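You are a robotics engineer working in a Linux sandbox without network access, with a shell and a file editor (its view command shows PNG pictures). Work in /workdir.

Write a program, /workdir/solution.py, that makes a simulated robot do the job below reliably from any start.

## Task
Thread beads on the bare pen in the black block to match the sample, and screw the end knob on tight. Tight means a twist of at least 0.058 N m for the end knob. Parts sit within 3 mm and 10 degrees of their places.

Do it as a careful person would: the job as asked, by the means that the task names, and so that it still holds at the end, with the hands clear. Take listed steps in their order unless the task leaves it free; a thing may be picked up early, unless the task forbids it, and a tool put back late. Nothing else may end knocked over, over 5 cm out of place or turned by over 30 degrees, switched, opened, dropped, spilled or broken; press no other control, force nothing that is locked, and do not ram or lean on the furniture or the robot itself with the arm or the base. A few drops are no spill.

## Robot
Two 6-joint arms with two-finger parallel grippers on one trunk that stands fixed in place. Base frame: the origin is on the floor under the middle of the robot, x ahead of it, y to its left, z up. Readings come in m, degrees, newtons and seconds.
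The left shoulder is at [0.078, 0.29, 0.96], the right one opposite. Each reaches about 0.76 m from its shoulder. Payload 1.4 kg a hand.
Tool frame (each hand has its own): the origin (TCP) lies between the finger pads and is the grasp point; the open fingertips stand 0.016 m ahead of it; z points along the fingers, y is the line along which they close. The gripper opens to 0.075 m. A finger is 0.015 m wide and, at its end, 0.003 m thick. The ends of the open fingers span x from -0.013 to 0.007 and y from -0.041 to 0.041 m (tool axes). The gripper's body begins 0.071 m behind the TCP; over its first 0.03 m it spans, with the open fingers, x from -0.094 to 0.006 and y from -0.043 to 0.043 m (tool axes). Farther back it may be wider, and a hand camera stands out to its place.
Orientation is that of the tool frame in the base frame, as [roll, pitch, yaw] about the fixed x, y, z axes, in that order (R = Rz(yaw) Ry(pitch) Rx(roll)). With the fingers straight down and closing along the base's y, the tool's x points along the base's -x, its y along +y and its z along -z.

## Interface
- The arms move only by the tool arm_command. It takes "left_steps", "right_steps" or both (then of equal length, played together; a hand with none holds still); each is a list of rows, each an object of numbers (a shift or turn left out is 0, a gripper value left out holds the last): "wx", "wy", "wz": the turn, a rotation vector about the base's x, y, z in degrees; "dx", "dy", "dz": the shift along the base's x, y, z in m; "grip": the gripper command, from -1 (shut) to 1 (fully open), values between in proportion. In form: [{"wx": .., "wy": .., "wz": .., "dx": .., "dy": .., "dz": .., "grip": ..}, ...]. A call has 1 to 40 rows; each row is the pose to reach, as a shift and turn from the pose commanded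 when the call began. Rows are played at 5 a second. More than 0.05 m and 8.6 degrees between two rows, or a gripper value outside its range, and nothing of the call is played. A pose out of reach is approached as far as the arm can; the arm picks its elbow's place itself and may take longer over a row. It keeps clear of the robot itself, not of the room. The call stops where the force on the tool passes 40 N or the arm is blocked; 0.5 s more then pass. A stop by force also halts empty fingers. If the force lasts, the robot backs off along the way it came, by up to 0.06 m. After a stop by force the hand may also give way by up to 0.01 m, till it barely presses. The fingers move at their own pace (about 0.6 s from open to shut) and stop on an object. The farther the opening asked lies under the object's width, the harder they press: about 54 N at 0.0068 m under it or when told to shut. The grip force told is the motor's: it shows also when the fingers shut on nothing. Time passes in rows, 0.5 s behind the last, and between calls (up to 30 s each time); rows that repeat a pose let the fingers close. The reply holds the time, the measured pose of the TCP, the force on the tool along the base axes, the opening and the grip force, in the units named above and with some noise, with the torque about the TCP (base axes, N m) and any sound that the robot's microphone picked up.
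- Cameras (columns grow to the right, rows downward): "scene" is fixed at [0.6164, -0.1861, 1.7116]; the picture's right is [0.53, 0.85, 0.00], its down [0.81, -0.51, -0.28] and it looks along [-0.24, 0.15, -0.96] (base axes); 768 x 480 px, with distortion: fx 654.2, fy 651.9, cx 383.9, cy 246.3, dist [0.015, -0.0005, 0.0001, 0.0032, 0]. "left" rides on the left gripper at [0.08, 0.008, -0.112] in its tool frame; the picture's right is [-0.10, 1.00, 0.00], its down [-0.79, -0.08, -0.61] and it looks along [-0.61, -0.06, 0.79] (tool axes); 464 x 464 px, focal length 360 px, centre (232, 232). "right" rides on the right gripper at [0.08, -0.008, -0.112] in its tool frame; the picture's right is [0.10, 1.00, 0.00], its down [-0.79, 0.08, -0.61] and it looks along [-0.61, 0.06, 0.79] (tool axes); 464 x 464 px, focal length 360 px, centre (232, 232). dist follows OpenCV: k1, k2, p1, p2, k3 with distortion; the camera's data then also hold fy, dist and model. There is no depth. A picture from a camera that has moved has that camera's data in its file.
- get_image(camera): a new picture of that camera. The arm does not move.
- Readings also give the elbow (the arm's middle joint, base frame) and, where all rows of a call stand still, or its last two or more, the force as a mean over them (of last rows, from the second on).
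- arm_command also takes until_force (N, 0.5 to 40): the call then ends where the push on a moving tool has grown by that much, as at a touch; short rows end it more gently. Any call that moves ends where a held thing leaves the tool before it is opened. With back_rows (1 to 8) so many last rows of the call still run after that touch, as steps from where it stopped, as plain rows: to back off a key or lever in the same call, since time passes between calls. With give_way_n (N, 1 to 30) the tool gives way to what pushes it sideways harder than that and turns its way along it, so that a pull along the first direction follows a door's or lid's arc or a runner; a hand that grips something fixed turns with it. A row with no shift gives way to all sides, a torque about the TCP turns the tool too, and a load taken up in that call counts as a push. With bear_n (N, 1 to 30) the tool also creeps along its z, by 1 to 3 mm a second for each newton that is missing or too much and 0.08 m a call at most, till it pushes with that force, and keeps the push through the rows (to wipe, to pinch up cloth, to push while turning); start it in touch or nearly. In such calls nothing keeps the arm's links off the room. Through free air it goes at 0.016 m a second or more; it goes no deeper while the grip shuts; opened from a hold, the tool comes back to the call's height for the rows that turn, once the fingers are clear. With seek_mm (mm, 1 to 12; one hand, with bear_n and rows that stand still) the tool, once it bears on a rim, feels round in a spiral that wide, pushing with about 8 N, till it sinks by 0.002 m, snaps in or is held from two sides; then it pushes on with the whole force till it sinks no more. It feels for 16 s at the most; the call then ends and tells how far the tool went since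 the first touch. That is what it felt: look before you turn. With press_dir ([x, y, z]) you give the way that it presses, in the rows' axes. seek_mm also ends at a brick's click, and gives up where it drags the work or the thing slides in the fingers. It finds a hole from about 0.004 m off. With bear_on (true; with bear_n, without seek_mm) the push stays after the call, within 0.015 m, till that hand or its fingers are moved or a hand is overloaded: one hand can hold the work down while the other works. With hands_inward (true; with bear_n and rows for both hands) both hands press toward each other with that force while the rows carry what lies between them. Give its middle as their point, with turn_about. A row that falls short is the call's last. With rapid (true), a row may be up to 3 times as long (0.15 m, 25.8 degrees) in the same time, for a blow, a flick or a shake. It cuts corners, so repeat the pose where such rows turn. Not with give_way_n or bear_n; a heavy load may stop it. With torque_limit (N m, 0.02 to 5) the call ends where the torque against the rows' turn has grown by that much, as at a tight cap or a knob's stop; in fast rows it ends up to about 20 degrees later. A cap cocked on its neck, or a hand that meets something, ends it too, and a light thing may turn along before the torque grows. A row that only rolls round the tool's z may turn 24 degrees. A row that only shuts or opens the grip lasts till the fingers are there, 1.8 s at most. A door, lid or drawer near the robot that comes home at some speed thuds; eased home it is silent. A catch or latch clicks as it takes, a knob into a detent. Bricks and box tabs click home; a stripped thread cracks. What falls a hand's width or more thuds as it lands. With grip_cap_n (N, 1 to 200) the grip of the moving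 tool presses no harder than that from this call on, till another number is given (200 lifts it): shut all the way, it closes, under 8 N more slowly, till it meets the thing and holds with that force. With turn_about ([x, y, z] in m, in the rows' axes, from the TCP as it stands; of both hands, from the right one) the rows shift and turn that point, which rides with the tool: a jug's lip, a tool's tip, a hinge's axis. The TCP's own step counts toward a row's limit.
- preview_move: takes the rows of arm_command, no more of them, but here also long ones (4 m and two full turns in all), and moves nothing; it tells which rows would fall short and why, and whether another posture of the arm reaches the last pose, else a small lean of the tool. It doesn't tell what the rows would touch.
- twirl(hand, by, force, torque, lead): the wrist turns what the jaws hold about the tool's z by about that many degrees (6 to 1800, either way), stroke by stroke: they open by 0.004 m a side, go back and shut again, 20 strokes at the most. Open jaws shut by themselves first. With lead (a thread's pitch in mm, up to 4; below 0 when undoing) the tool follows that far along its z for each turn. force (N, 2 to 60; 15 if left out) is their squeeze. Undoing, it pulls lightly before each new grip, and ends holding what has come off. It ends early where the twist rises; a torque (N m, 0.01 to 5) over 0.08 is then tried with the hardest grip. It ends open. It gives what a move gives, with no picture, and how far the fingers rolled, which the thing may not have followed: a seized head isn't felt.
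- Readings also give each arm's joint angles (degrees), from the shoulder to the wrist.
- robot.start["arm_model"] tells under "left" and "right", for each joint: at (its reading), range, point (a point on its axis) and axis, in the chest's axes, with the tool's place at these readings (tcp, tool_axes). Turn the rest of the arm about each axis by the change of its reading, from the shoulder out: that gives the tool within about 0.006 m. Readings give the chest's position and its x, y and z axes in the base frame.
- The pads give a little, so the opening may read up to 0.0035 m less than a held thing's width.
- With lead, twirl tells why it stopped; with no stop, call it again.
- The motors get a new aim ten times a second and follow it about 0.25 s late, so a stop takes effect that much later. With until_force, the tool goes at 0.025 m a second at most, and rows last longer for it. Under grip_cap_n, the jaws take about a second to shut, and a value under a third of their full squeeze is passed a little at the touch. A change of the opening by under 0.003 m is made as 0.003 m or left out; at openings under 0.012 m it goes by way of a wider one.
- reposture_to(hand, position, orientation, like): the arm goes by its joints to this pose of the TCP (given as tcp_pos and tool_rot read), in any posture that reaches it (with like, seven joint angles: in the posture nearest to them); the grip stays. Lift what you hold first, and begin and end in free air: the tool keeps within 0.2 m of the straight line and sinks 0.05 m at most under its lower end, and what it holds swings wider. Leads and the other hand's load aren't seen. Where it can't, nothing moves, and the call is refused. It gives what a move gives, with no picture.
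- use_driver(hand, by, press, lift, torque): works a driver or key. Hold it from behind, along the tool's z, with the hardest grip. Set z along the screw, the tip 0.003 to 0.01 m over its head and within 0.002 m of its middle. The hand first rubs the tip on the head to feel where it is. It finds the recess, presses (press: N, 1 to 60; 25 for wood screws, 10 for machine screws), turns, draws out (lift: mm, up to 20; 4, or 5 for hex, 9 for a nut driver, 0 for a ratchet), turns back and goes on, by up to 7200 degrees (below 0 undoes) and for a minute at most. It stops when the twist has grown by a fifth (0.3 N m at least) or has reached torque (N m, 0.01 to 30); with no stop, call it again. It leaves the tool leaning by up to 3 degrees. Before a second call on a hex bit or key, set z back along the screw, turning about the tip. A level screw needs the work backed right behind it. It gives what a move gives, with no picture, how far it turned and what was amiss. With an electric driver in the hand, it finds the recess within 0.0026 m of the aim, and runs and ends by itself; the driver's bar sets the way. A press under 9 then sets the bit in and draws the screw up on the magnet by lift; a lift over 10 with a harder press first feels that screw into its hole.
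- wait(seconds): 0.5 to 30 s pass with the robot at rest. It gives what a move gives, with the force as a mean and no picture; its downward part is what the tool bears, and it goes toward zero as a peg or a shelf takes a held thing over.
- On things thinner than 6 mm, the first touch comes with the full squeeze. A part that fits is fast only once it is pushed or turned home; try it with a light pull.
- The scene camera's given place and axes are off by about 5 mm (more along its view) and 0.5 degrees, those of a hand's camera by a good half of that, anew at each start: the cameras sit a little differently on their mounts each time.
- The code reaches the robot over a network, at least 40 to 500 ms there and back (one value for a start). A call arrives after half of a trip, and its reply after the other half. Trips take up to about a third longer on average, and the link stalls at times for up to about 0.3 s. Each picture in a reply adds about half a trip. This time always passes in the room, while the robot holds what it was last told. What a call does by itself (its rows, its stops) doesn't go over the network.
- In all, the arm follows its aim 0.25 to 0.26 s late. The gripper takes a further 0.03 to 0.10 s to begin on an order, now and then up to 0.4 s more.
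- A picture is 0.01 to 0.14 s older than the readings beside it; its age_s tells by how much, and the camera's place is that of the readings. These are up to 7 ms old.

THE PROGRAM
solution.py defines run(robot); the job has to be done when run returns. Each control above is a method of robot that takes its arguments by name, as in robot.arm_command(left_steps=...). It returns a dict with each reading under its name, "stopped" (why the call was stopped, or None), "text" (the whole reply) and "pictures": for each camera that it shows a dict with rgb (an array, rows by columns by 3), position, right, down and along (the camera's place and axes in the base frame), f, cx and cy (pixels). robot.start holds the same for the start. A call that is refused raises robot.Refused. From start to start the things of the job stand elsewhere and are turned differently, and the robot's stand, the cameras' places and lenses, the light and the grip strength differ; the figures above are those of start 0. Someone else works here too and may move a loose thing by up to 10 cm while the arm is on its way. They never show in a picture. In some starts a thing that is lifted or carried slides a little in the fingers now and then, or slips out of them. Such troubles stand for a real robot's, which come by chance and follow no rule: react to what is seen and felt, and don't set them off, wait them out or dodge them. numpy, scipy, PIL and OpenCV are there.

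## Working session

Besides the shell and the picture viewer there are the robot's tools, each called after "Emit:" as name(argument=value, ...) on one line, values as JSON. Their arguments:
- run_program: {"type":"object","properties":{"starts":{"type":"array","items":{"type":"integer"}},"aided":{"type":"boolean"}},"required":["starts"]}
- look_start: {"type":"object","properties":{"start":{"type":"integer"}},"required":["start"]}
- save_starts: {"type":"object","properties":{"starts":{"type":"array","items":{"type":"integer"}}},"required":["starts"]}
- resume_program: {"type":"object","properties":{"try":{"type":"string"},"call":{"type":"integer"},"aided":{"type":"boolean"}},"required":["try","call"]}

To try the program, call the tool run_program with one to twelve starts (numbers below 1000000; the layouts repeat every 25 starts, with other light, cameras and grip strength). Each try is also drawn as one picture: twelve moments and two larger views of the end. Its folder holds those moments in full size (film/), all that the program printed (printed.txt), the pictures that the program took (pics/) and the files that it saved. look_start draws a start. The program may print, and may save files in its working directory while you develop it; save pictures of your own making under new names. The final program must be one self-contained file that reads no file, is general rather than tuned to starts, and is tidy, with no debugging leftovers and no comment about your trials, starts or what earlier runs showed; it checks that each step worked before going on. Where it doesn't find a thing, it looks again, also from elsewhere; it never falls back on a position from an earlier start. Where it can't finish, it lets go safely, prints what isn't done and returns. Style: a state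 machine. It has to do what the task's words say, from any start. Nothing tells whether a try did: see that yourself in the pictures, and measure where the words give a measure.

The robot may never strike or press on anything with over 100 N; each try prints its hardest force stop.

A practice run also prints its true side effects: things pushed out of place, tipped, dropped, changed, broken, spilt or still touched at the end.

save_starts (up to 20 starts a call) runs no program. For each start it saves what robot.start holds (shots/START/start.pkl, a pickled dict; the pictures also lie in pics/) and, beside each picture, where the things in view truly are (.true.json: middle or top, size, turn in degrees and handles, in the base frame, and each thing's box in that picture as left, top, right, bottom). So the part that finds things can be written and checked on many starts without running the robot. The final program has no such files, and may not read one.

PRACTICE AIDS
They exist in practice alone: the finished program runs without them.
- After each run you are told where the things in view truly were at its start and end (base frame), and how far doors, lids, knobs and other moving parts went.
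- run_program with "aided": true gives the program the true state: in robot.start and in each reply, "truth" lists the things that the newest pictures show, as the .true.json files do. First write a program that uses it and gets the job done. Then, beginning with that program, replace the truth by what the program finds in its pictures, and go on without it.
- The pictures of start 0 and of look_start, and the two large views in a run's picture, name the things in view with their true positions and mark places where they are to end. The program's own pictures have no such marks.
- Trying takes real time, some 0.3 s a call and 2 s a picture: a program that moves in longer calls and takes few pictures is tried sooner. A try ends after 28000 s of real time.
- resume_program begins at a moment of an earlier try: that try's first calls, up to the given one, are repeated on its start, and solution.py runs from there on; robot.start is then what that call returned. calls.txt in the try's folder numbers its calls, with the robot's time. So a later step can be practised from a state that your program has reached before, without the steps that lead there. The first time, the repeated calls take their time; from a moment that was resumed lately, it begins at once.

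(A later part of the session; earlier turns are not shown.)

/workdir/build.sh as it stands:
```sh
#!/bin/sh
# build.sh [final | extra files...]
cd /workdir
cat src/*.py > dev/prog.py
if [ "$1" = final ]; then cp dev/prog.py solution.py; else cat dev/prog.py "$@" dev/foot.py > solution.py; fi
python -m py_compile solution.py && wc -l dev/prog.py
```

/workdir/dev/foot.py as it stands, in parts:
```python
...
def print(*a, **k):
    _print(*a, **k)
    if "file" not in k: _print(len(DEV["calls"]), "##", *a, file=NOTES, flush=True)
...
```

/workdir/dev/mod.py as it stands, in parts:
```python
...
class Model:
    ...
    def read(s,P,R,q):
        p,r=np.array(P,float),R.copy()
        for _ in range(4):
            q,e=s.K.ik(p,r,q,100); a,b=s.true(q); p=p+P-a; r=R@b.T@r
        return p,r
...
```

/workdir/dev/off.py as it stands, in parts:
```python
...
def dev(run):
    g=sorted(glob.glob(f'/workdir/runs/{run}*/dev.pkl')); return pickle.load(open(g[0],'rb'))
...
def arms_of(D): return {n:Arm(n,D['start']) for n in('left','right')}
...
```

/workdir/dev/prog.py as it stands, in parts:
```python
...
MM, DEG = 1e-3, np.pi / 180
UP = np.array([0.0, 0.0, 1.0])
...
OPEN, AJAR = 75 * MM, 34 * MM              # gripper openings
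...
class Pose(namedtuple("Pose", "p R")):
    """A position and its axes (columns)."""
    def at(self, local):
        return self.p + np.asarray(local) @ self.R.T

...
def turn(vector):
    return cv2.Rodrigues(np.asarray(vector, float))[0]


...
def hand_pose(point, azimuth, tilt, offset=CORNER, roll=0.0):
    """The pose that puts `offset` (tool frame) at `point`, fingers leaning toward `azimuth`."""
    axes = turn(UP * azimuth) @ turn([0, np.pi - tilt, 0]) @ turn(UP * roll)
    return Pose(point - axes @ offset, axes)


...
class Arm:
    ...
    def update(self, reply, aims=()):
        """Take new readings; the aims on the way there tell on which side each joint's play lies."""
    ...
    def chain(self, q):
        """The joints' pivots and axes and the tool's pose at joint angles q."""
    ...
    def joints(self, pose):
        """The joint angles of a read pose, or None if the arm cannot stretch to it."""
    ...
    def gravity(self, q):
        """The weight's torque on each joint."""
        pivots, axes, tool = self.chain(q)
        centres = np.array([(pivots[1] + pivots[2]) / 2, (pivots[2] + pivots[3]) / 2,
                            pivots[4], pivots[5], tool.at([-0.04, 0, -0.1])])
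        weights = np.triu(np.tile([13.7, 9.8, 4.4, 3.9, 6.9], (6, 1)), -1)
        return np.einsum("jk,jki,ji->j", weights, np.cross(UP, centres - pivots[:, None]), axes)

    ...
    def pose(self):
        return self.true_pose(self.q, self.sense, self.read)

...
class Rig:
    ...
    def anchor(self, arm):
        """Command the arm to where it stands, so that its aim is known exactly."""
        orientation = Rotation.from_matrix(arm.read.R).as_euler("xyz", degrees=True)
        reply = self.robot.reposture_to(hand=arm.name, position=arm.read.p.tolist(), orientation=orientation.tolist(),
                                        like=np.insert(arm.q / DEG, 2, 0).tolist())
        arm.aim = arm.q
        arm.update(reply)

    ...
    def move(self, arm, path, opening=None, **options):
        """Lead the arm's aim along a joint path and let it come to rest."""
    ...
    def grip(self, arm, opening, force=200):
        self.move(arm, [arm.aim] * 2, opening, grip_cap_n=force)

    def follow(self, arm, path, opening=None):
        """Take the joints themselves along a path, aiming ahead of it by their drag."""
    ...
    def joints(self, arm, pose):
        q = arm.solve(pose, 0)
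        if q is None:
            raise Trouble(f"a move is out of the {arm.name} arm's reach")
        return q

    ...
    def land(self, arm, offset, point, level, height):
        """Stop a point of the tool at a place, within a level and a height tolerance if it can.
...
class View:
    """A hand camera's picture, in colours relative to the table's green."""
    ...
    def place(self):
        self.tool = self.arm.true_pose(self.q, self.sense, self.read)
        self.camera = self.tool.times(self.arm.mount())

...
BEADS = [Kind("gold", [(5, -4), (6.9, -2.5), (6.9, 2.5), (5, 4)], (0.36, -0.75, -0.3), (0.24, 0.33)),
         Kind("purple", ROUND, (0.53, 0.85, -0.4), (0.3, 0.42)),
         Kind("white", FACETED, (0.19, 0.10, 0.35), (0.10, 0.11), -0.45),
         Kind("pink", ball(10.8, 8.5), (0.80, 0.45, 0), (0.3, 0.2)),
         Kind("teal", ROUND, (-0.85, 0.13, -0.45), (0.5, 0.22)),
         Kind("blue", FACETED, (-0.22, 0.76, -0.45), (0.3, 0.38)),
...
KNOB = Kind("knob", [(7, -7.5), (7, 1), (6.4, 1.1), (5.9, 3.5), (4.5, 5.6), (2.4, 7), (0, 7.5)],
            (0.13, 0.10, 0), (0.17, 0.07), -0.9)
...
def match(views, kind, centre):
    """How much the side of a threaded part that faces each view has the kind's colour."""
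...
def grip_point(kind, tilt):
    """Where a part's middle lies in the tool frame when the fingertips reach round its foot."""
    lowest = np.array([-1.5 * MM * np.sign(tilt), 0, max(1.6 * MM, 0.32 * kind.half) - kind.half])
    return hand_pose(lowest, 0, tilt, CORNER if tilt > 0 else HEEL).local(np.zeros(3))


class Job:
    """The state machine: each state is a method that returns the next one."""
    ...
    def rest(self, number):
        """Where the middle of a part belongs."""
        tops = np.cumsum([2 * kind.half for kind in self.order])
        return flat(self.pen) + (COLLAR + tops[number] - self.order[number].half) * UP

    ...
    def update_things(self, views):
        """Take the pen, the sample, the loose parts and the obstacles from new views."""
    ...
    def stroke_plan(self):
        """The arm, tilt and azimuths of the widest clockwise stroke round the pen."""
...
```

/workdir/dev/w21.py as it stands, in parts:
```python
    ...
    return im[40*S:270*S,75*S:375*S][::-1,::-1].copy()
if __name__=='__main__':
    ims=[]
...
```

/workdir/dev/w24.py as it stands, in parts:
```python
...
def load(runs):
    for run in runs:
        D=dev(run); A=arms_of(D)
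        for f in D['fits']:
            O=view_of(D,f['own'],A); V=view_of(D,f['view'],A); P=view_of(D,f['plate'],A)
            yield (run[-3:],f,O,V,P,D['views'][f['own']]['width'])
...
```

```bash
cd /workdir/dev; cat > w43.py <<'E'
from off import *
for run in sys.argv[1:]:
  for f in sorted(glob.glob(f'/workdir/runs/{run}_start*/dev.pkl')):
    D=pickle.load(open(f,'rb')); seq=[]
    for i,v in enumerate(D['views']):
        for t in v['truth'] or []:
            if t['name']=='pen block':
                x=(*np.round(np.array(t['centre'][:2])*1e3).astype(int).tolist(),round(t.get('turn',t.get('turn_deg',0))))
                if not seq or seq[-1][1]!=x: seq.append((v['call'],x))
    print(f.split('/')[-2],seq[:1],seq[1:][-4:])
print(t)
E
python w43.py 039 035; grep -E 'stroke|grip' ../runs/039_start135/notes.txt | awk 'NR%4==1 || NR>56' | cut -c1-80
```

```text
039_start110 [(3, (561, 10, 0))] [(715, (561, 12, 0))]
039_start113 [(3, (511, -40, 0))] []
039_start125 [(3, (511, 10, 0))] []
039_start128 [(3, (531, 121, 0))] []
039_start130 [(3, (461, 60, 0))] []
039_start131 [(3, (511, 60, 0))] []
039_start132 [(3, (511, -40, 0))] [(604, (507, -33, 0))]
039_start133 [(3, (439, -284, 0))] [(605, (434, -283, 0))]
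039_start135 [(3, (561, 10, 0))] [(656, (553, 15, 0)), (693, (552, 18, 0))]
039_start138 [(3, (511, -40, 0))] []
039_start160 [(3, (561, 10, 0))] []
039_start185 [(3, (561, 10, 0))] [(720, (560, 11, 0))]
035_start110 [(3, (561, 10, 0))] []
035_start126 [(3, (511, -40, 0))] [(582, (511, -39, 0))]
035_start127 [(3, (461, -40, 0))] []
035_start129 [(3, (461, 60, 0))] []
035_start134 [(3, (561, 60, 0))] [(171, (551, 66, 0)), (682, (552, 66, 0))]
035_start135 [(3, (561, 10, 0))] []
035_start136 [(3, (561, 10, 0))] []
035_start137 [(3, (439, -284, 0))] [(633, (440, -284, 0))]
035_start141 [(3, (439, -284, 0))] [(553, (440, -284, 0))]
035_start142 [(3, (561, 60, 0))] []
035_start144 [(3, (411, 60, 0))] [(549, (413, 62, 0))]
035_start148 [(3, (561, 110, 0))] [(382, (560, 110, 0)), (391, (560, 109, 0))]
{'name': 'sliding lid', 'centre': [0.516, 0.512, 0.749], 'size': [0.188, 0.126, 0.019], 'yaw': 0.0, 'tilt': 0, 'foot_top_z': [0.74, 0.759]}
335   stroke left 40.0 [ 35. -35.]
353 stroke 2 twist 0.01 [-0.6 -2.6 -0.7]
371 stroke 4 twist 0.01 [-0.8 -2.8 -1.6]
389 stroke 6 twist -0.01 [-1.1 -2.4  0.2]
406 stroke 8 twist -0.01 [-1.4 -0.7 -2.7]
422 stroke 10 twist 0.02 [-0.5 -1.3 -2.1]
438 stroke 12 twist 0.03 [-1.4 -1.6 -1.4]
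454 stroke 14 twist -0.04 [-0.2 -2.5 -0.1]
471 stroke 16 twist -0.00 [-1.1  0.4 -4.5]
489 stroke 18 twist 0.01 [-0.7 -1.7 -1.1]
508 stroke 20 twist 0.00 [-1.1 -0.2 -2.2]
525 stroke 22 twist -0.03 [-1.3 -0.9 -1.4]
542 stroke 24 twist 0.01 [-1.6 -0.6 -2.9]
564 stroke 26 twist 0.05 [-1.3  0.3 -3.7]
580 stroke 28 twist 0.02 [-1.  -0.7 -0.2]
586   grip [-1.3  1.1 -1.9] 12.9 12.6
589 stroke 29 twist -0.06 [-1.7 -0.6 -0.8]
594   grip [-1.7  0.2 -0.6] 13.299999999999999 13.0
597 stroke 30 twist 0.00 [-1.6  0.1 -1. ]
603   grip [ 1.1  0.7 -2.3] 13.299999999999999 10.4
606 stroke 31 twist 0.05 [-1.8 -0.4 -1.7]
611   grip [-0.4 -0.4 -3. ] 13.299999999999999 13.9
614 stroke 32 twist 0.04 [-1.5 -0.1 -2.3]
621   grip [-0.4  0.7 -1.8] 13.299999999999999 13.8
624 stroke 33 twist 0.06 [-2.2 -2.5 -1.9]
630   grip [ 0.4  0.9 -2.7] 12.9 13.8
633 stroke 34 twist 0.08 [-5.  -0.8 -2.7]
638   grip [-1.2  0.2 -2.2] 13.299999999999999 13.5
641 stroke 35 twist 0.08 [-5.8 -0.4 -2.1]
648   grip [ 0.4  1.4 -1.1] 12.9 13.8
676   stroke left 40.0 [ 35. -35.]
685   grip [-0.8  0.5 -1.9] 13.299999999999999 12.7
688 stroke 36 twist 0.08 [ 0.1 -0.1 -2. ]
```

```bash
cd /workdir/dev; sed -i "s/t.get('turn',t.get('turn_deg',0))/t['yaw']/" w43.py; python w43.py 039 035 034 | cut -c1-170
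```

```text
039_start110 [(3, (561, 10, -90))] [(715, (561, 12, -99))]
039_start113 [(3, (511, -40, -90))] [(583, (511, -40, -91))]
039_start125 [(3, (511, 10, -90))] [(604, (511, 10, -91))]
039_start128 [(3, (531, 121, -45))] []
039_start130 [(3, (461, 60, -90))] []
039_start131 [(3, (511, 60, -90))] [(678, (511, 60, -91))]
039_start132 [(3, (511, -40, -90))] [(604, (507, -33, -101))]
039_start133 [(3, (439, -284, -135))] [(605, (434, -283, -142))]
039_start135 [(3, (561, 10, -90))] [(656, (553, 15, -107)), (693, (552, 18, -112))]
039_start138 [(3, (511, -40, -90))] [(614, (511, -40, -91))]
039_start160 [(3, (561, 10, -90))] [(795, (561, 10, -91))]
039_start185 [(3, (561, 10, -90))] [(720, (560, 11, -101))]
035_start110 [(3, (561, 10, -90))] []
035_start126 [(3, (511, -40, -90))] [(582, (511, -39, -91))]
035_start127 [(3, (461, -40, -90))] [(538, (461, -40, -91))]
035_start129 [(3, (461, 60, -90))] [(569, (461, 60, -91))]
035_start134 [(3, (561, 60, -90))] [(171, (551, 66, -81)), (682, (552, 66, -82))]
035_start135 [(3, (561, 10, -90))] []
035_start136 [(3, (561, 10, -90))] [(708, (561, 10, -91))]
035_start137 [(3, (439, -284, -135))] [(633, (440, -284, -136))]
035_start141 [(3, (439, -284, -135))] [(553, (440, -284, -136))]
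035_start142 [(3, (561, 60, -90))] [(716, (561, 60, -91))]
035_start144 [(3, (411, 60, -90))] [(549, (413, 62, -95))]
035_start148 [(3, (561, 110, -90))] [(382, (560, 110, -90)), (391, (560, 109, -90)), (406, (560, 109, -91))]
034_start108 [(3, (439, -284, -135))] [(611, (436, -282, -141)), (619, (435, -282, -142)), (635, (434, -282, -145)), (643, (434, -279, -150))]
034_start111 [(3, (561, 10, -90))] [(805, (561, 10, -92)), (826, (562, 10, -93)), (849, (562, 11, -95)), (860, (564, 11, -102))]
034_start112 [(3, (439, -284, -135))] [(2103, (435, -282, -166)), (2201, (435, -282, -167)), (2209, (435, -280, -171)), (2217, (436, -279, -173))]
034_start114 [(3, (461, 10, -90))] [(625, (460, 9, -93)), (645, (460, 9, -94)), (672, (460, 12, -100))]
034_start115 [(3, (439, -284, -135))] [(690, (437, -281, -144)), (699, (437, -281, -147)), (735, (437, -281, -148)), (744, (438, -280, -159))]
034_start116 [(3, (439, -284, -135))] [(637, (439, -279, -143)), (646, (439, -279, -144)), (664, (440, -279, -144)), (682, (443, -274, -154))]
034_start118 [(3, (461, 10, -90))] [(653, (461, 11, -92)), (661, (461, 11, -93)), (670, (460, 12, -94)), (686, (462, 16, -101))]
034_start122 [(3, (461, 10, -90))] [(644, (461, 10, -91)), (662, (461, 10, -92)), (700, (460, 10, -93)), (730, (460, 10, -95))]
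034_start124 [(3, (439, -284, -135))] [(1417, (436, -278, -160)), (1465, (436, -278, -161)), (1473, (437, -277, -162)), (1482, (439, -274, -167))]
{'name': 'sample stand', 'centre': [0.665, -0.161, 0.823], 'size': [0.07, 0.07, 0.167], 'yaw': -119.0, 'tilt': 0, 'foot_top_z': [0.74, 0.907]}
```

```bash
cd /workdir/dev; ls x_*; for f in x_*; do echo "## $f"; head -30 $f | cut -c1-200; done | head -150; python - <<'E'
from off import *
D=dev('039_start135')
for t in D['views'][3]['truth']:
    if t['name'] in('pen block','bare pen'): print(t)
print(D['calls'][640][2]['text'])
E
```

```text
x_base.py
x_far.py
x_land.py
x_noscrew.py
x_survey.py
## x_base.py

import pickle,glob
def revive(robot,run,call):
    D=pickle.load(open(glob.glob(f'/workdir/runs/{run}*/dev.pkl')[0],'rb'))
    class R0: start=D['start']
    job=Job.__new__(Job); rig=Rig.__new__(Rig); rig.robot=robot; rig.arms=[Arm(n,D['start']) for n in('left','right')]; rig.ground=Ground(); rig.towers=[]
    for arm in rig.arms:
        c=arm.chain(arm.aim)[2]
        for fn,k,r in D['calls'][:call]:
            if fn=='arm_command':
                arm.update(r)
                if arm.name+'_steps' in k:
                    w=k[arm.name+'_steps'][-1]; c=Pose(c.p+[w['dx'],w['dy'],w['dz']],turn(np.radians([w['wx'],w['wy'],w['wz']]))@c.R)
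        arm.aim=arm.joints(c)
        v=[v for v in D['views'] if v['arm']==arm.name and v['call']<=call][-1]
        arm.errors,arm.tips,arm.table_colour=v['errors'],v['tips'],v['table']
    return D,rig
## x_far.py

_rs = Job.read_sample
def _far(self):
    self.order = [BEADS[i] for i in (0, 1, 2, 3, 4, 0)] + [KNOB]
    T = sorted([t for t in self.things if t.kind is BEADS[0]], key=lambda t: t.place[0])
    self.keep = T[0]
    return self.choose
Job.read_sample = _far
_ch = Job.choose
def _choose(self):
    for t in self.things:
        if t.kind is BEADS[0] and 0.64 < t.place[0] < 0.69 and abs(t.place[1]) < 0.02: t.kind = BEADS[6]
    return _ch(self)
Job.choose = _choose
Job.align = lambda self: self.finish
Job.TRIES = 3
## x_land.py
def run(robot):
    D,rig=revive(robot,'022',143); arm=rig.arms[0]
    rng=np.random.default_rng(0); np.set_printoptions(precision=2)
    rig.follow(arm,rig.line(arm,arm.pose,arm.pose.moved(0.05*UP)))
    b=arm.bearing(arm.pose.p)
    for dist in (0.47,0.56,0.3):
        pose=hand_pose(flat(arm.base)+dist*heading(b+0.25)+0.96*UP,b+0.25-0.3,38*DEG)
        rig.follow(arm,rig.line(arm,arm.pose,pose)); aim=arm.q; rad=heading(b+.25); lat=np.cross(UP,rad)
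        P4=(1,1,1,.75,.5,.25,0,0); P3=(1,1,1,.66,.33,0,0)
        J=lambda *a:np.array(a)*DEG
        S=dict(opp=(J(1.3,-2,2,-1.5,1.5,0),P4),opp2=(J(2.6,-4,4,-3,3,0),P4),big=(J(2.6,-4,-4,-3,3,0),P4),
           oppw=(J(2.6,-4,4,3,3,0),P4),oppn=(J(2.6,-4,4,0,0,0),P4),
           cart=(arm.change(0.02*UP+0.012*lat),P4),cin=(arm.change(0.012*UP+0.012*lat-0.02*rad),P4),cout=(arm.change(0.012*UP+0.012*lat+0.02*rad),P4))
        S=dict(opp2=S["opp2"],opp3=(J(3.5,-6,6,-4.5,4,0),P4),opp23=(J(2.6,-4,4,-3,3,0),P3),cout=S["cout"])
        for name,(ru,parts) in S.items():
            P=[]
            for i in range(10):
                j=aim+rng.uniform(-.3,.3,6)*DEG
                rig.move(arm,[j+p*ru for p in parts])
                d=arm.read.at(CORNER)-arm.chain(j)[2].at(CORNER); f=arm.fall(CORNER); e=d-f*d[2]/f[2]
                P.append(np.array([e@rad,e@lat,d[2]])*1e3)
            P=np.array(P); print(dist,name,np.degrees(ru),'mean',P.mean(0),'sd',P.std(0))
## x_noscrew.py

def screw(self): return self.finish
Job.screw = screw
## x_survey.py
SIGHTS = [(-0.12, -0.22, 0, 10), (0.02, -0.22, 30, 20), (0.12, -0.08, 15, 12), (-0.16, -0.05, -20, 5),
          (0, 0, 25, 30), (0.13, 0.03, -10, 12), (-0.08, 0, 0, 18), (0.02, 0.18, -35, 20),
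          (-0.14, 0.16, 10, 10), (-0.05, 0.08, -45, 25)]
def overview(rig,arm,target,swing,tilt):
    changes = sorted(product(np.arange(-75, 76, 15), np.arange(0, 41, 5)), key=lambda c: abs(c[0]) + 3 * c[1])
    for more_swing, more_tilt in np.radians(changes):
        lean=tilt+more_tilt; az=arm.bearing(target)+swing+more_swing
        near=arm.facing(target,az,lean,0)
        pose=arm.facing(target,az,lean,(CRUISE+0.02-near.at(CORNER)[2])/-(near.R@GAZE)[2])
        q=arm.solve(pose)
        if q is not None and arm.distance(pose.p)>0.19 and rig.ground.room(arm.balls(q,OPEN))>0.04 and rig.gap(arm,q,OPEN)>0.05:
            return pose
def run(robot):
    rig=Rig(robot); views=[]
    pen=np.array([t['centre'] for t in robot.start['truth'] if t['name'] in('bare pen','pen block')][0]); pen[2]=TABLE
    for arm in rig.arms:
        for b in (45,15,-35,-10):
            rig.travel(arm,arm.home(b*DEG),OPEN); views.append(rig.look(arm))
    rig.ground.carve(views,[a.base for a in rig.arms]); rig.ground.solid[:]=False; rig.ground.measure()
    u=unit(flat(pen)); v=np.cross(UP,u)
    for arm in rig.arms:
        for a,b,s,t in SIGHTS:
            P=overview(rig,arm,pen+a*u+b*arm.inward*v,s*DEG*arm.inward,t*DEG)
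            if P is None: print('skip',arm.name,a,b); continue
            try: rig.travel(arm,P)
            except Trouble as e: print(e,a,b); continue
            views.append(rig.look(arm))
        rig.park(arm)
{'name': 'bare pen', 'centre': [0.561, 0.01, 0.822], 'size': [0.013, 0.013, 0.152], 'yaw': -90.0, 'tilt': 0, 'foot_top_z': [0.746, 0.898]}
clock: 1865.2
left_tcp_pos: [0.5581, 0.0157, 0.9052]
left_tool_rot: [178.6, 37.4, 113.3]
left_contact_force: [-8.6, 3.7, -0.3]
left_ft_torque: [0.02, -0.15, 0.16]
left_gripper_width: 0.0129
left_grasp_force: 53.2
left_joint angles: [25.7, 52.6, 0.0, 49.5, 47.2, 67.7, -34.4]
left_elbow: [0.267, 0.2, 1.1198]
right_tcp_pos: [0.4261, -0.2963, 1.3129]
right_tool_rot: [169.3, 70.3, 168.4]
right_contact_force: [0.0, 0.5, -0.7]
right_ft_torque: [-0.03, 0.03, -0.01]
right_gripper_width: 0.0246
right_grasp_force: 0.1
right_joint angles: [0.3, -1.3, 0.0, 48.8, 61.9, 90.5, 4.0]
right_elbow: [0.0739, -0.3001, 1.2241]
left joints allow a turn about the tool's z of: [80.0, -160.0]
chest position: [-0.0, -0.0001, 0.9601]
chest axes: [[1.0, 0.0, 0.0], [0.0, 1.0, 0.0], [0.0, 0.0, 1.0]]
head pan, tilt: [3.2, 51.9]
```

```bash
cd /workdir/dev; cat > w44.py <<'E'
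from off import *
def replay(D):
    A=arms_of(D); C={n:a.chain(a.aim)[2] for n,a in A.items()}
    for i,(fn,k,r) in enumerate(D['calls']):
        if fn=='reposture_to':
            a=A[k['hand']]; C[a.name]=a.chain(a.q)[2]; a.update(r)
        if fn=='arm_command':
            for n,a in A.items():
                a.update(r)
                if n+'_steps' in k:
                    w=k[n+'_steps'][-1]; c=C[n]; C[n]=c=Pose(c.p+[w['dx'],w['dy'],w['dz']],turn(np.radians([w['wx'],w['wy'],w['wz']]))@c.R)
                    aim=a.joints(c)
                    if aim is None or r['stopped']: continue
                    piv,ax,tool=a.chain(a.q); J=np.c_[np.cross(ax,tool.p-piv),ax]
                    W=np.r_[r[n+'_contact_force'],r[n+'_ft_torque']]
                    yield i+1,a,aim,J@W,W,k,r
if __name__=='__main__':
  for run in ('039_start135','039_start113','039_start128','039_start133'):
    D=dev(run); X=np.array([np.r_[(aim-a.q),tau,a.gravity(a.q)] for i,a,aim,tau,W,k,r in replay(D) if a.q[2]>40*DEG])
    out=[]
    for j in range(6):
        M=np.c_[X[:,j],X[:,12+j],np.ones(len(X))]; c=np.linalg.lstsq(M,X[:,6+j],rcond=None)[0]; out.append('%.1f g%.2f (%.2f/%.2f)'%(c[0],c[1],np.std(M@c-X[:,6+j]),X[:,6+j].std()))
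    print(run,*out)
    for t in D['views'][3]['truth']+D['views'][8]['truth']:
        if t['name']=='pen block': print(t); break
E
python w44.py
```

```text
039_start135 -73.6 g0.00 (0.54/0.60) 5.4 g0.04 (0.78/0.79) -24.3 g0.26 (1.06/1.17) 31.2 g-0.24 (0.86/0.95) 1.9 g-0.89 (0.14/0.21) -18.3 g-5.59 (0.13/0.17)
{'name': 'pen block', 'centre': [0.561, 0.01, 0.764], 'size': [0.07, 0.07, 0.048], 'yaw': -90.0, 'tilt': 0, 'foot_top_z': [0.74, 0.788]}
039_start113 -89.8 g0.00 (0.42/0.60) -11.3 g0.06 (0.62/0.63) -70.5 g0.21 (0.75/1.00) 54.0 g-0.26 (0.61/0.72) 3.4 g-0.94 (0.13/0.21) -17.9 g-19.22 (0.11/0.16)
{'name': 'pen block', 'centre': [0.511, -0.04, 0.764], 'size': [0.07, 0.07, 0.048], 'yaw': -90.0, 'tilt': 0, 'foot_top_z': [0.74, 0.788]}
039_start128 -69.5 g0.00 (0.40/0.47) -0.8 g0.04 (0.63/0.63) -79.1 g0.48 (0.76/1.04) 41.9 g0.19 (0.65/0.72) 3.7 g-0.62 (0.12/0.17) -5.8 g88.76 (0.08/0.14)
{'name': 'pen block', 'centre': [0.531, 0.121, 0.764], 'size': [0.07, 0.07, 0.048], 'yaw': -45.0, 'tilt': 0, 'foot_top_z': [0.74, 0.788]}
039_start133 -67.7 g0.00 (0.40/0.48) -5.8 g0.00 (0.46/0.46) -51.4 g-0.04 (0.58/0.77) 27.4 g-0.16 (0.43/0.49) 3.9 g-0.72 (0.13/0.19) -12.1 g-48.87 (0.10/0.14)
{'name': 'pen block', 'centre': [0.439, -0.284, 0.764], 'size': [0.07, 0.07, 0.048], 'yaw': -135.0, 'tilt': 0, 'foot_top_z': [0.74, 0.788]}
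```

```bash
cd /workdir/dev; cat w20.py | head -12; grep -n -E ' (stroke (29|30|31)|grip)' ../runs/039_start135/notes.txt | sed -n 28,36p; sed -n 585,600p ../runs/039_start135/calls.txt | cut -c1-120; cat > w45.py <<'E'
from off import *
import re
R=[]
for f in sorted(glob.glob('/workdir/runs/03[59]_start*/notes.txt')):
    D=pickle.load(open(f.replace('notes.txt','dev.pkl'),'rb')); L=open(f).read().split('\n')
    n=[l.split()[2] for l in L if re.match(r'\d+ +stroke [lr]',l)]
    if not n: continue
    c=[int(l.split()[0]) for l in L if re.match(r'\d+ stroke \d',l)]
    T=np.array([D['calls'][i-1][2][n[0]+'_ft_torque'] + D['calls'][i-1][2][n[0]+'_contact_force'] for i in c]); 
    T2=np.array([D['calls'][i-3][2][n[0]+'_ft_torque'][2] for i in c]); T3=np.array([D['calls'][i-2][2][n[0]+'_ft_torque'][2] for i in c])
    b=T[:29,2]-np.median(T[:29,2]); R.append(b)
    print(f.split('/')[-2],'sd %.3f ac %.2f max4 %.3f'%(b.std(),np.corrcoef(b[1:],b[:-1])[0,1],np.convolve(b,np.ones(4)/4,'valid').max()),'corr light %.2f %.2f'%(np.corrcoef(T2[:29],b)[0,1],np.corrcoef(T3[:29],b)[0,1]),'Fz %.1f+-%.1f'%(T[:29,5].mean(),T[:29,5].std()),'end',T[-6:,2]-np.median(T[:29,2]),T[-6:,5]-T[:29,5].mean(), [round(np.corrcoef(T[:29,k],b)[0,1],1) for k in (0,1,3,4,5)])
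E
python w45.py | sed 's/np.float64//g'
```

```text
from off import *
import sys
def survey_views(D,A):
    n=[i for i,v in enumerate(D['views']) if 'survey' in v['tag']]
    n=n[:next((k for k in range(1,len(n)) if n[k]!=n[k-1]+1),len(n))]
    return [view_of(D,i,A,0) for i in n]
def rigid(P,Q):
    a,b=P.mean(0),Q.mean(0); h=np.sum((P-a)[:,0]*(Q-b)[:,1]-(P-a)[:,1]*(Q-b)[:,0]); c=np.sum((P-a)[:,:2]*(Q-b)[:,:2])
    return (P-a)@turn(UP*np.arctan2(h,c)).T+b-Q
if __name__=='__main__':
  for run in ['031_start%d'%s for s in(101,103,108,112,120,123)]+['021_start%d'%s for s in (100,110,117,119)]:
    out=run
397:577   grip [ 0.1 -0.4  0.3] 13.299999999999999 12.3
402:586   grip [-1.3  1.1 -1.9] 12.9 12.6
403:589 stroke 29 twist -0.06 [-1.7 -0.6 -0.8]
406:594   grip [-1.7  0.2 -0.6] 13.299999999999999 13.0
407:597 stroke 30 twist 0.00 [-1.6  0.1 -1. ]
411:603   grip [ 1.1  0.7 -2.3] 13.299999999999999 10.4
412:606 stroke 31 twist 0.05 [-1.8 -0.4 -1.7]
415:611   grip [-0.4 -0.4 -3. ] 13.299999999999999 13.9
421:621   grip [-0.4  0.7 -1.8] 13.299999999999999 13.8
585 1683.0 s arm_command
586 1685.9 s arm_command
587 1691.6 s arm_command
588 1692.9 s arm_command
589 1695.6 s arm_command
590 1697.1 s arm_command
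591 1705.0 s arm_command
592 1707.5 s arm_command
593 1709.8 s arm_command
594 1712.5 s arm_command
595 1718.4 s arm_command
596 1719.7 s arm_command
597 1722.4 s arm_command
598 1723.9 s arm_command
599 1732.0 s arm_command
600 1734.5 s arm_command
035_start126 sd 0.026 ac -0.22 max4 0.020 corr light 0.02 -0.09 Fz 0.1+-0.7 end [0.02 0.02 0.15 0.13 0.17 0.18] [ 1.01  0.51 -0.19 -0.79  0.71 -0.29] [(0.3), (-0.3), (-0.3), (-0.4), (-0.3)]
035_start127 sd 0.022 ac 0.08 max4 0.012 corr light -0.13 -0.10 Fz -0.0+-0.6 end [0.02 0.01 0.06 0.09 0.1  0.1 ] [ 0.72 -0.18  0.82  0.92  0.22  0.52] [(-0.2), (-0.3), (0.1), (-0.0), (0.4)]
035_start129 sd 0.022 ac -0.03 max4 0.010 corr light -0.34 -0.22 Fz 0.0+-0.6 end [0.01 0.04 0.08 0.09 0.07 0.11] [-0.22 -0.62 -0.22 -0.42  0.28 -0.22] [(0.1), (0.1), (-0.1), (-0.0), (-0.2)]
035_start134 sd 0.020 ac -0.06 max4 0.020 corr light 0.25 -0.19 Fz -0.0+-0.4 end [-0.02  0.03  0.11  0.11  0.13  0.14] [-0.19  1.01  0.11  0.21 -0.59  0.61] [(0.1), (-0.2), (-0.0), (-0.5), (-0.1)]
035_start136 sd 0.025 ac -0.04 max4 0.012 corr light -0.33 0.22 Fz -0.5+-1.2 end [0.02 0.01 0.1  0.13 0.14 0.15] [-1.29  0.41 -1.19  0.71  0.11 -0.19] [(-0.2), (-0.1), (-0.3), (0.2), (0.0)]
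035_start137 sd 0.026 ac 0.06 max4 0.018 corr light 0.06 0.10 Fz 0.3+-0.7 end [0.1  0.05 0.1  0.14 0.11 0.1 ] [-0.57  0.13  0.23  0.23 -1.27 -0.07] [(-0.2), (-0.2), (-0.2), (-0.2), (0.0)]
035_start141 sd 0.029 ac -0.08 max4 0.035 corr light -0.07 0.24 Fz 0.5+-0.6 end [0.04 0.04 0.1  0.15 0.11 0.14] [ 0.99 -0.21  0.49 -0.21  1.19  0.89] [(0.1), (-0.1), (-0.0), (-0.1), (-0.0)]
035_start142 sd 0.026 ac -0.21 max4 0.020 corr light -0.08 -0.41 Fz -0.3+-0.6 end [0.07 0.02 0.09 0.14 0.13 0.12] [-1.2 -0.2  0.9  0.4 -2.1  0.8] [(0.3), (0.2), (-0.1), (0.0), (-0.1)]
035_start144 sd 0.019 ac -0.13 max4 0.022 corr light 0.02 0.13 Fz 0.2+-0.6 end [0.04 0.05 0.08 0.12 0.15 0.12] [-0.51  0.09 -0.31  0.09  1.29 -0.61] [(0.0), (-0.0), (0.5), (-0.4), (0.0)]
035_start148 sd 0.023 ac -0.39 max4 0.015 corr light 0.07 -0.07 Fz 0.1+-0.7 end [-0.02  0.03  0.06  0.12  0.13  0.11] [ 0.11 -0.39 -2.09 -2.09 -2.39 -0.79] [(0.4), (-0.0), (-0.2), (0.1), (-0.0)]
039_start110 sd 0.026 ac -0.33 max4 0.015 corr light 0.09 -0.06 Fz 0.2+-0.7 end [0.04 0.05 0.08 0.1  0.08 0.12] [-0.57  0.83 -0.27 -1.17 -0.27 -0.47] [(0.1), (0.2), (0.2), (-0.3), (-0.0)]
039_start113 sd 0.027 ac 0.01 max4 0.030 corr light 0.01 0.15 Fz 0.1+-0.5 end [0.04 0.05 0.12 0.09 0.16 0.19] [-0.19  0.31  0.41 -0.09 -0.39 -0.89] [(0.2), (-0.1), (-0.2), (-0.0), (-0.1)]
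039_start125 sd 0.025 ac 0.32 max4 0.035 corr light -0.11 0.09 Fz 0.1+-0.5 end [-0.01  0.05  0.09  0.1   0.14  0.14] [-0.28  0.02  0.32  0.22  0.02 -0.78] [(-0.2), (0.2), (-0.1), (0.0), (0.2)]
039_start128 sd 0.021 ac 0.19 max4 0.025 corr light 0.27 0.05 Fz 0.1+-0.5 end [ 0.   -0.01  0.07  0.1   0.07  0.07] [-0.31 -0.31  0.69  0.69 -0.81  0.99] [(0.2), (-0.1), (-0.1), (0.2), (-0.1)]
039_start130 sd 0.025 ac -0.12 max4 0.017 corr light 0.10 -0.48 Fz 0.2+-0.6 end [0.01 0.01 0.08 0.09 0.11 0.1 ] [-0.88 -1.18 -0.48  0.12 -0.48 -0.08] [(0.3), (-0.3), (-0.0), (0.1), (0.1)]
039_start131 sd 0.022 ac 0.07 max4 0.018 corr light 0.03 -0.03 Fz -0.3+-0.6 end [0.02 0.05 0.09 0.09 0.12 0.15] [ 1.2 -0.6 -0.1 -0.8 -0.2  0.1] [(0.1), (0.4), (-0.0), (0.1), (-0.2)]
039_start132 sd 0.027 ac -0.04 max4 0.030 corr light 0.17 -0.02 Fz 0.1+-0.5 end [0.03 0.05 0.09 0.11 0.12 0.11] [-1.05 -0.65 -0.65  0.75 -0.85 -0.95] [(-0.2), (-0.1), (0.3), (-0.0), (-0.1)]
039_start133 sd 0.024 ac -0.04 max4 0.013 corr light -0.10 0.23 Fz 0.0+-0.6 end [0.03 0.05 0.09 0.1  0.07 0.1 ] [ 0.67  0.97 -0.23  0.07 -1.13 -1.23] [(0.3), (0.1), (-0.3), (-0.3), (-0.2)]
039_start135 sd 0.024 ac -0.14 max4 0.025 corr light -0.30 -0.12 Fz 0.1+-0.5 end [0.05 0.04 0.06 0.08 0.08 0.08] [ 0.54  0.14  0.24  0.24 -0.36  0.94] [(-0.2), (-0.3), (-0.6), (0.5), (-0.3)]
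039_start138 sd 0.027 ac 0.07 max4 0.020 corr light -0.09 -0.01 Fz -0.0+-0.4 end [0.02 0.02 0.08 0.09 0.16 0.18] [-0.46  0.64  0.14 -0.56 -0.66  0.54] [(0.0), (0.3), (-0.1), (-0.1), (0.3)]
039_start160 sd 0.022 ac -0.15 max4 0.013 corr light -0.09 -0.10 Fz 0.1+-0.5 end [-0.02  0.02  0.12  0.12  0.11  0.16] [-0.3 -0.3  1.6 -0.5  0.9  0. ] [(-0.1), (-0.1), (0.0), (-0.0), (-0.2)]
039_start185 sd 0.016 ac 0.12 max4 0.015 corr light -0.01 0.04 Fz 0.0+-0.5 end [0.2  0.   0.16 0.2  0.13 0.17] [-1.01 -0.11 -0.41  0.29 -0.01  0.19] [(0.2), (0.2), (0.1), (-0.1), (0.2)]
```

```bash
cd /workdir/dev; cat > w46.py <<'E'
from off import *
import re
for s in ('039_start135','039_start132','039_start133','039_start110','039_start185','039_start113','039_start138','039_start160'):
    f=f'/workdir/runs/{s}/notes.txt'
    D=pickle.load(open(f.replace('notes.txt','dev.pkl'),'rb')); L=open(f).read().split('\n')
    n=[l.split()[2] for l in L if re.match(r'\d+ +stroke [lr]',l)][0]
    c=[int(l.split()[0]) for l in L if re.match(r'\d+ stroke \d',l)]
    W=lambda i:np.r_[D['calls'][i-1][2][n+'_contact_force'],D['calls'][i-1][2][n+'_ft_torque']]
    T=np.array([W(i) for i in c]); P=np.array([D['calls'][i-1][2][n+'_tcp_pos'] for i in c])*1e3
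    print(s,'base',T[:29].mean(0),'sd',T[:29].std(0), 'still diff sd',np.std([W(i-1)-W(i-2) for i in c[:29]],axis=0))
    for t,p in zip(T[-6:]-T[:29].mean(0),P[-6:]-P[:29].mean(0)): print('     ',t,p)
E
python w46.py
```

```text
039_start135 base [-6.74  1.94  0.06 -0.02 -0.05  0.08] sd [3.36 1.34 0.51 0.03 0.03 0.02] still diff sd [4.96 2.26 1.04 0.05 0.07 0.04]
      [ 5.94 -3.74  0.54  0.02  0.01  0.05] [-0.61  0.73  0.46]
      [-0.56  0.36  0.14  0.01  0.04  0.04] [-0.41  1.03 -0.74]
      [-0.06 -0.04  0.24 -0.07  0.    0.06] [-1.01 -1.47  0.26]
      [-3.76  0.06  0.24  0.03 -0.1   0.08] [-3.81  0.23 -0.54]
      [-1.86  1.76 -0.36  0.04 -0.1   0.08] [-4.71  0.73 -0.44]
      [-1.26 -0.44  0.94 -0.04 -0.09  0.08] [-7.41  6.33  0.56]
039_start132 base [-4.7  -4.39  0.15  0.   -0.08  0.07] sd [1.15 0.89 0.54 0.02 0.04 0.03] still diff sd [2.13 1.71 0.94 0.05 0.06 0.03]
      [-0.6  -0.51 -1.05  0.04 -0.01  0.03] [0.01 1.44 0.01]
      [ 0.2   0.39 -0.65  0.03 -0.02  0.05] [ 0.11  1.24 -0.29]
      [-0.3  -1.31 -0.65  0.11 -0.01  0.09] [ 0.81  0.44 -0.69]
      [7.7  4.49 0.75 0.02 0.05 0.11] [ 2.91 -0.06 -0.49]
      [ 0.4   1.29 -0.85  0.07  0.02  0.12] [ 0.61  1.64 -0.59]
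      [ 0.6   0.89 -0.95  0.08  0.01  0.11] [-2.39  4.74 -0.69]
039_start133 base [-3.73 -2.05  0.03 -0.02 -0.06  0.08] sd [1.13 0.65 0.56 0.03 0.03 0.02] still diff sd [1.39 0.71 0.66 0.03 0.04 0.04]
      [ 1.83  0.65  0.67 -0.01 -0.    0.04] [-0.04  0.69 -0.43]
      [-0.07 -0.35  0.97 -0.02 -0.01  0.06] [-1.84  1.49 -0.03]
      [ 0.23 -0.85 -0.23  0.07  0.04  0.1 ] [-0.24 -0.01 -0.63]
      [ 0.33 -0.65  0.07  0.07 -0.01  0.11] [-0.64 -0.01 -1.03]
      [-0.67 -0.65 -1.13  0.15 -0.04  0.08] [-1.04 -0.01  0.47]
      [ 1.63 -0.35 -1.23  0.08  0.04  0.11] [-2.44 -0.61 -0.83]
039_start110 base [-5.79  1.67  0.17 -0.02 -0.05  0.08] sd [4.4  1.89 0.66 0.03 0.05 0.03] still diff sd [3.37 1.87 0.66 0.04 0.05 0.04]
      [-7.01  3.13 -0.57  0.01 -0.07  0.05] [ 0.41  0.86 -0.13]
      [-1.91  1.83  0.83  0.02  0.04  0.06] [0.31 0.26 0.57]
      [-2.31  0.53 -0.27  0.08 -0.03  0.09] [ 1.11 -1.24 -0.03]
      [-0.71  0.23 -1.17  0.06  0.02  0.11] [ 1.01 -0.84  2.27]
      [-1.91 -0.27 -0.27  0.1   0.11  0.09] [-0.59  3.86 -2.23]
      [-5.61  1.33 -0.47  0.15 -0.01  0.13] [ 0.21  1.76 -1.13]
039_start185 base [-7.11  2.37  0.01 -0.03 -0.06  0.07] sd [2.06 0.94 0.51 0.02 0.02 0.02] still diff sd [3.43 1.82 0.77 0.03 0.06 0.04]
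      [ 0.01 -0.37 -1.01  0.03  0.03  0.2 ] [-0.34  1.1   0.11]
      [ 0.71 -0.77 -0.11  0.01 -0.05  0.  ] [-0.04  0.3  -1.09]
      [ 1.61 -0.77 -0.41  0.06  0.07  0.16] [0.06 0.2  1.51]
      [-6.39  1.63  0.29  0.02 -0.05  0.2 ] [0.06 0.2  0.11]
      [ 1.11 -0.07 -0.01  0.02  0.03  0.13] [-0.04 -0.2   0.61]
      [ 0.01 -0.67  0.19  0.02 -0.09  0.17] [0.56 1.2  0.81]
039_start113 base [-4.01 -4.19  0.09  0.02 -0.07  0.06] sd [1.36 1.03 0.51 0.03 0.04 0.03] still diff sd [2.29 2.14 0.94 0.03 0.05 0.03]
      [ 0.31 -0.01 -0.19  0.03  0.01  0.04] [-1.04 -0.06 -1.05]
      [ 0.31 -0.81  0.31  0.07  0.07  0.05] [-1.04  0.24 -0.25]
      [1.61 0.29 0.41 0.03 0.04 0.12] [-0.14  0.14 -0.25]
      [-0.29 -0.41 -0.09  0.    0.05  0.09] [-0.24  0.44 -0.65]
      [ 0.71  0.09 -0.39  0.05  0.06  0.16] [-0.34  0.34 -0.65]
      [ 0.11  0.49 -0.89  0.05 -0.03  0.19] [0.26 0.34 0.35]
039_start138 base [-3.8  -4.26 -0.04  0.03 -0.05  0.07] sd [1.49 1.35 0.43 0.03 0.03 0.03] still diff sd [1.78 1.37 0.66 0.03 0.04 0.04]
      [-1.2  -0.24 -0.46 -0.02 -0.01  0.02] [-0.83  0.57 -1.2 ]
      [-0.6  -0.84  0.64  0.02  0.02  0.02] [ 0.17  0.57 -0.4 ]
      [ 0.4   0.26  0.14  0.05 -0.07  0.08] [-0.23  0.67 -1.  ]
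      [-4.1  -3.04 -0.56 -0.01  0.05  0.09] [-0.93  0.57 -1.6 ]
      [ 0.5   0.86 -0.66 -0.04  0.1   0.16] [-0.03  0.67 -0.8 ]
      [-1.7  -1.94  0.54 -0.04 -0.02  0.18] [ 0.37  0.67 -1.  ]
039_start160 base [-8.01  2.63  0.1  -0.03 -0.06  0.08] sd [2.94 1.31 0.53 0.03 0.03 0.02] still diff sd [3.66 1.91 0.56 0.03 0.04 0.03]
      [ 1.71 -1.63 -0.3   0.08 -0.01 -0.02] [-0.45  1.52 -0.31]
      [ 5.21 -2.43 -0.3   0.08  0.01  0.02] [-0.75  1.62 -1.21]
      [-0.39  0.67  1.6   0.02 -0.03  0.12] [-0.15  1.62 -0.61]
      [ 5.61 -3.13 -0.5   0.01  0.01  0.12] [0.25 0.12 0.19]
      [ 0.81 -1.63  0.9   0.01  0.01  0.11] [ 0.55  0.22 -0.11]
      [ 1.21 -0.83 -0.    0.04 -0.06  0.16] [-0.35  1.62 -1.71]
```

```bash
cd /workdir/dev; cat > x_resume.py <<'E'

import pickle, glob
def revive(robot, run, call):
    D = pickle.load(open(glob.glob(f'/workdir/runs/{run}*/dev.pkl')[0], 'rb'))
    class R0: start = D['start']; Refused = Exception
    job = Job(R0); A = {a.name: a for a in job.arms}; V = []
    for v in D['views']:
        if 'survey' not in v['tag']: break
        a = A[v['arm']]; a.q, a.sense, a.width = v['q'], v['sense'], v['width']
        r = [c for c in D['calls'][:v['call']] if c[0] != 'get_image'][-1][2]; a.read = Pose(np.array(r[a.name + '_tcp_pos']), a.read.R)
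        p = dict(v['picture']); p['rgb'] = cv2.imdecode(p['rgb'], 1); V.append(View(a, p))
    for a in job.arms:
        v = [v for v in D['views'] if v['arm'] == a.name and v['call'] <= call][-1]
        a.errors, a.tips = v['errors'], v['tips']
        a.update([c for c in D['calls'][:call] if c[0] == 'arm_command'][-1][2])
    for v in V: v.place()
    job.update_things(V); job.order = [BEADS[i] for i in (0, 1, 2, 3, 4, 0)] + [KNOB]
    job.rig.robot = robot
    for a in job.arms: job.rig.anchor(a)
    return D, job
E
cat > x_exp.py <<'E'
RUN, CALL, PRESS = '039_start135', 599, 0
def run(robot):
    np.set_printoptions(precision=2)
    D, self = revive(robot, RUN, CALL); self.done = 7
    arm, tilt, azimuths = self.stroke_plan()
    offset, knob = grip_point(KNOB, tilt), self.rest(-1) + 1.5 * MM * UP
    knob[2] += -0.5 * MM
    def swing(angles, lift, extra=0):
        self.rig.follow(arm, [self.rig.joints(arm, hand_pose(knob + lift * UP, angle, tilt, offset)) + extra for angle in angles])
    def block():
        T = robot.get_image(camera='scene')['truth'] + robot.get_image(camera=arm.name)['truth']
        return {t['name']: (t['centre'], t['yaw']) for t in T if t['name'] in ('pen block', 'end knob')}
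    for sec in (0.5, 3):
        W = np.array([(lambda r: r[arm.name + '_contact_force'] + r[arm.name + '_ft_torque'])(robot.wait(seconds=sec)) for _ in range(10)])
        print(sec, W.mean(0), W.std(0) * 100)
    for n in range(8):
        self.rig.land(arm, offset, knob, 2 * MM, 1.5 * MM)
        self.rig.grip(arm, 0, 14); g = (arm.pose.at(offset) - knob) * 1e3
        swing(azimuths[1:-3], -3 * MM)
        b1 = block()
        self.rig.grip(arm, 0)
        pivots, axes, tool = arm.chain(arm.q)
        extra = -PRESS * np.cross(axes, tool.at(offset) - pivots)[:, 2] / np.array([80, 80, 80, 40, 25, 25])
        swing(azimuths[-3:], -3 * MM, extra)
        W = np.array([(lambda r: r[arm.name + '_contact_force'] + r[arm.name + '_ft_torque'])(robot.wait(seconds=0.5)) for _ in range(12)])
        print(n, g, (arm.pose.at(offset) - knob) * 1e3, W.mean(0), 'tz %.3f' % W[:, 5].mean(), b1.get('end knob', [0, 0])[1], b1.get('pen block', [0, 0])[1], block())
        if PRESS: self.rig.follow(arm, [arm.q]); self.rig.move(arm, [arm.q])
        self.rig.grip(arm, AJAR)
        swing(azimuths[::-1], 6 * MM)
E
cd ..; ./build.sh dev/x_resume.py dev/x_exp.py
```

```text
1619 dev/prog.py
```

Emit:
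resume_program(try="039_start135", call=599, aided=true)

```text
start 135: the program ran to its end; ended at 2137 s after 220 calls; force stops 0; side effects: none; picture: runs/040_start135/film.png
truly, at the start (base frame, m): gold spacer bead middle [0.734, -0.038, 0.744], turned -95.0 degrees; purple round bead middle [0.38, 0.067, 0.747], turned 104.0 degrees; white faceted bead middle [0.482, 0.04, 0.745], turned -123.0 degrees; pink melon bead middle [0.469, -0.022, 0.748], turned -44.0 degrees; teal round bead middle [0.371, -0.079, 0.747], turned 6.0 degrees; gold spacer bead middle [0.661, 0.0, 0.744], turned -124.0 degrees; end knob middle [0.416, -0.056, 0.748], turned -157.0 degrees; pin board middle [0.529, 0.14, 0.747], turned -90.0 degrees; pin board middle [0.529, -0.12, 0.747], turned -90.0 degrees; bare pen middle [0.561, 0.01, 0.822], turned -90.0 degrees; blue faceted bead middle [0.555, -0.12, 0.755], turned -90.0 degrees; pen block middle [0.561, 0.01, 0.764], turned -90.0 degrees; yellow round bead middle [0.607, 0.14, 0.757], turned -90.0 degrees; sample stand middle [0.605, 0.252, 0.823], turned -50.0 degrees; sliding lid middle [0.516, 0.412, 0.749], turned 0.0 degrees
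truly, at the end (base frame, m): gold spacer bead middle [0.559, 0.012, 0.887], turned 128.0 degrees; purple round bead middle [0.559, 0.012, 0.835], turned 91.0 degrees; white faceted bead middle [0.559, 0.012, 0.847], turned -133.0 degrees; pink melon bead middle [0.559, 0.012, 0.86], turned -52.0 degrees; teal round bead middle [0.559, 0.013, 0.876], turned -12.0 degrees; gold spacer bead middle [0.559, 0.012, 0.824], turned -131.0 degrees; end knob middle [0.559, 0.012, 0.898], turned 88.0 degrees; bare pen middle [0.559, 0.012, 0.822], turned -104.0 degrees; pen block middle [0.559, 0.012, 0.764], turned -100.0 degrees; blue faceted bead middle [0.555, -0.12, 0.755], turned -90.0 degrees; yellow round bead middle [0.607, 0.14, 0.757], turned -90.0 degrees; pin board middle [0.529, 0.14, 0.747], turned -90.0 degrees; pin board middle [0.529, -0.12, 0.747], turned -90.0 degrees; sample stand middle [0.605, 0.252, 0.823], turned -50.0 degrees
0.5 [ 0.96 -0.21  0.05  0.   -0.    0.  ] [36.93 34.77 39.81  2.07  2.05  2.45]
3 [ 0.46 -0.35  0.14 -0.01  0.    0.02] [72.55 52.77 45.21  2.01  2.21  1.8 ]
0 [ 0.04  0.4  -0.07] [-0.69 -1.61 -0.29] [-7.    2.25 -0.11 -0.02 -0.07  0.07] tz 0.068 -68.0 -91.0 {'end knob': ([0.561, 0.01, 0.898], -83.0), 'pen block': ([0.561, 0.01, 0.764], -91.0)}
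1 [-0.55  0.49 -3.94] [-1.62 -0.45 -3.97] [-6.81  2.19 -0.06  0.   -0.07  0.07] tz 0.073 -135.0 -91.0 {'end knob': ([0.56, 0.011, 0.899], -150.0), 'pen block': ([0.561, 0.01, 0.764], -91.0)}
2 [-0.1  -0.17 -2.83] [-1.07 -0.7  -3.04] [-4.21  1.01  0.18  0.01 -0.02  0.14] tz 0.141 169.0 -91.0 {'end knob': ([0.561, 0.01, 0.898], 154.0), 'pen block': ([0.561, 0.01, 0.764], -91.0)}
3 [ 0.89 -0.38 -0.38] [-0.37 -2.14 -0.71] [-6.62  1.59  0.07 -0.01 -0.06  0.15] tz 0.147 152.0 -91.0 {'end knob': ([0.561, 0.011, 0.898], 137.0), 'pen block': ([0.561, 0.01, 0.764], -91.0)}
4 [ 0.26 -0.98  0.2 ] [-0.36 -0.98 -0.36] [-7.03  1.98 -0.13  0.02 -0.09  0.16] tz 0.156 136.0 -91.0 {'end knob': ([0.561, 0.011, 0.898], 126.0), 'pen block': ([0.561, 0.01, 0.764], -92.0)}
5 [-0.54 -0.26 -3.26] [-1.11 -0.39 -3.55] [-6.57  1.83 -0.12 -0.02 -0.07  0.19] tz 0.190 123.0 -92.0 {'end knob': ([0.561, 0.011, 0.898], 108.0), 'pen block': ([0.561, 0.011, 0.764], -92.0)}
6 [ 1.04  0.54 -1.93] [-0.88 -0.96 -2.29] [-6.73  1.92  0.07  0.01 -0.07  0.17] tz 0.175 106.0 -92.0 {'end knob': ([0.56, 0.012, 0.898], 100.0), 'pen block': ([0.56, 0.011, 0.764], -94.0)}
7 [-0.41 -0.35 -1.65] [-2.26 -0.02 -2.24] [-7.05  1.93 -0.06  0.01 -0.06  0.19] tz 0.188 99.0 -94.0 {'end knob': ([0.559, 0.012, 0.898], 87.0), 'pen block': ([0.559, 0.012, 0.764], -100.0)}
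calls 220 views 26 real 234 cpu 8 rss 332 (-1, -1) (-1, -1)
```

```bash
cd /workdir; sed -i "s/599, 0/599, 6/; s/for sec in (0.5, 3)/for sec in ()/; s/range(8)/range(10)/" dev/x_exp.py; ./build.sh dev/x_resume.py dev/x_exp.py
```

```text
1619 dev/prog.py
```

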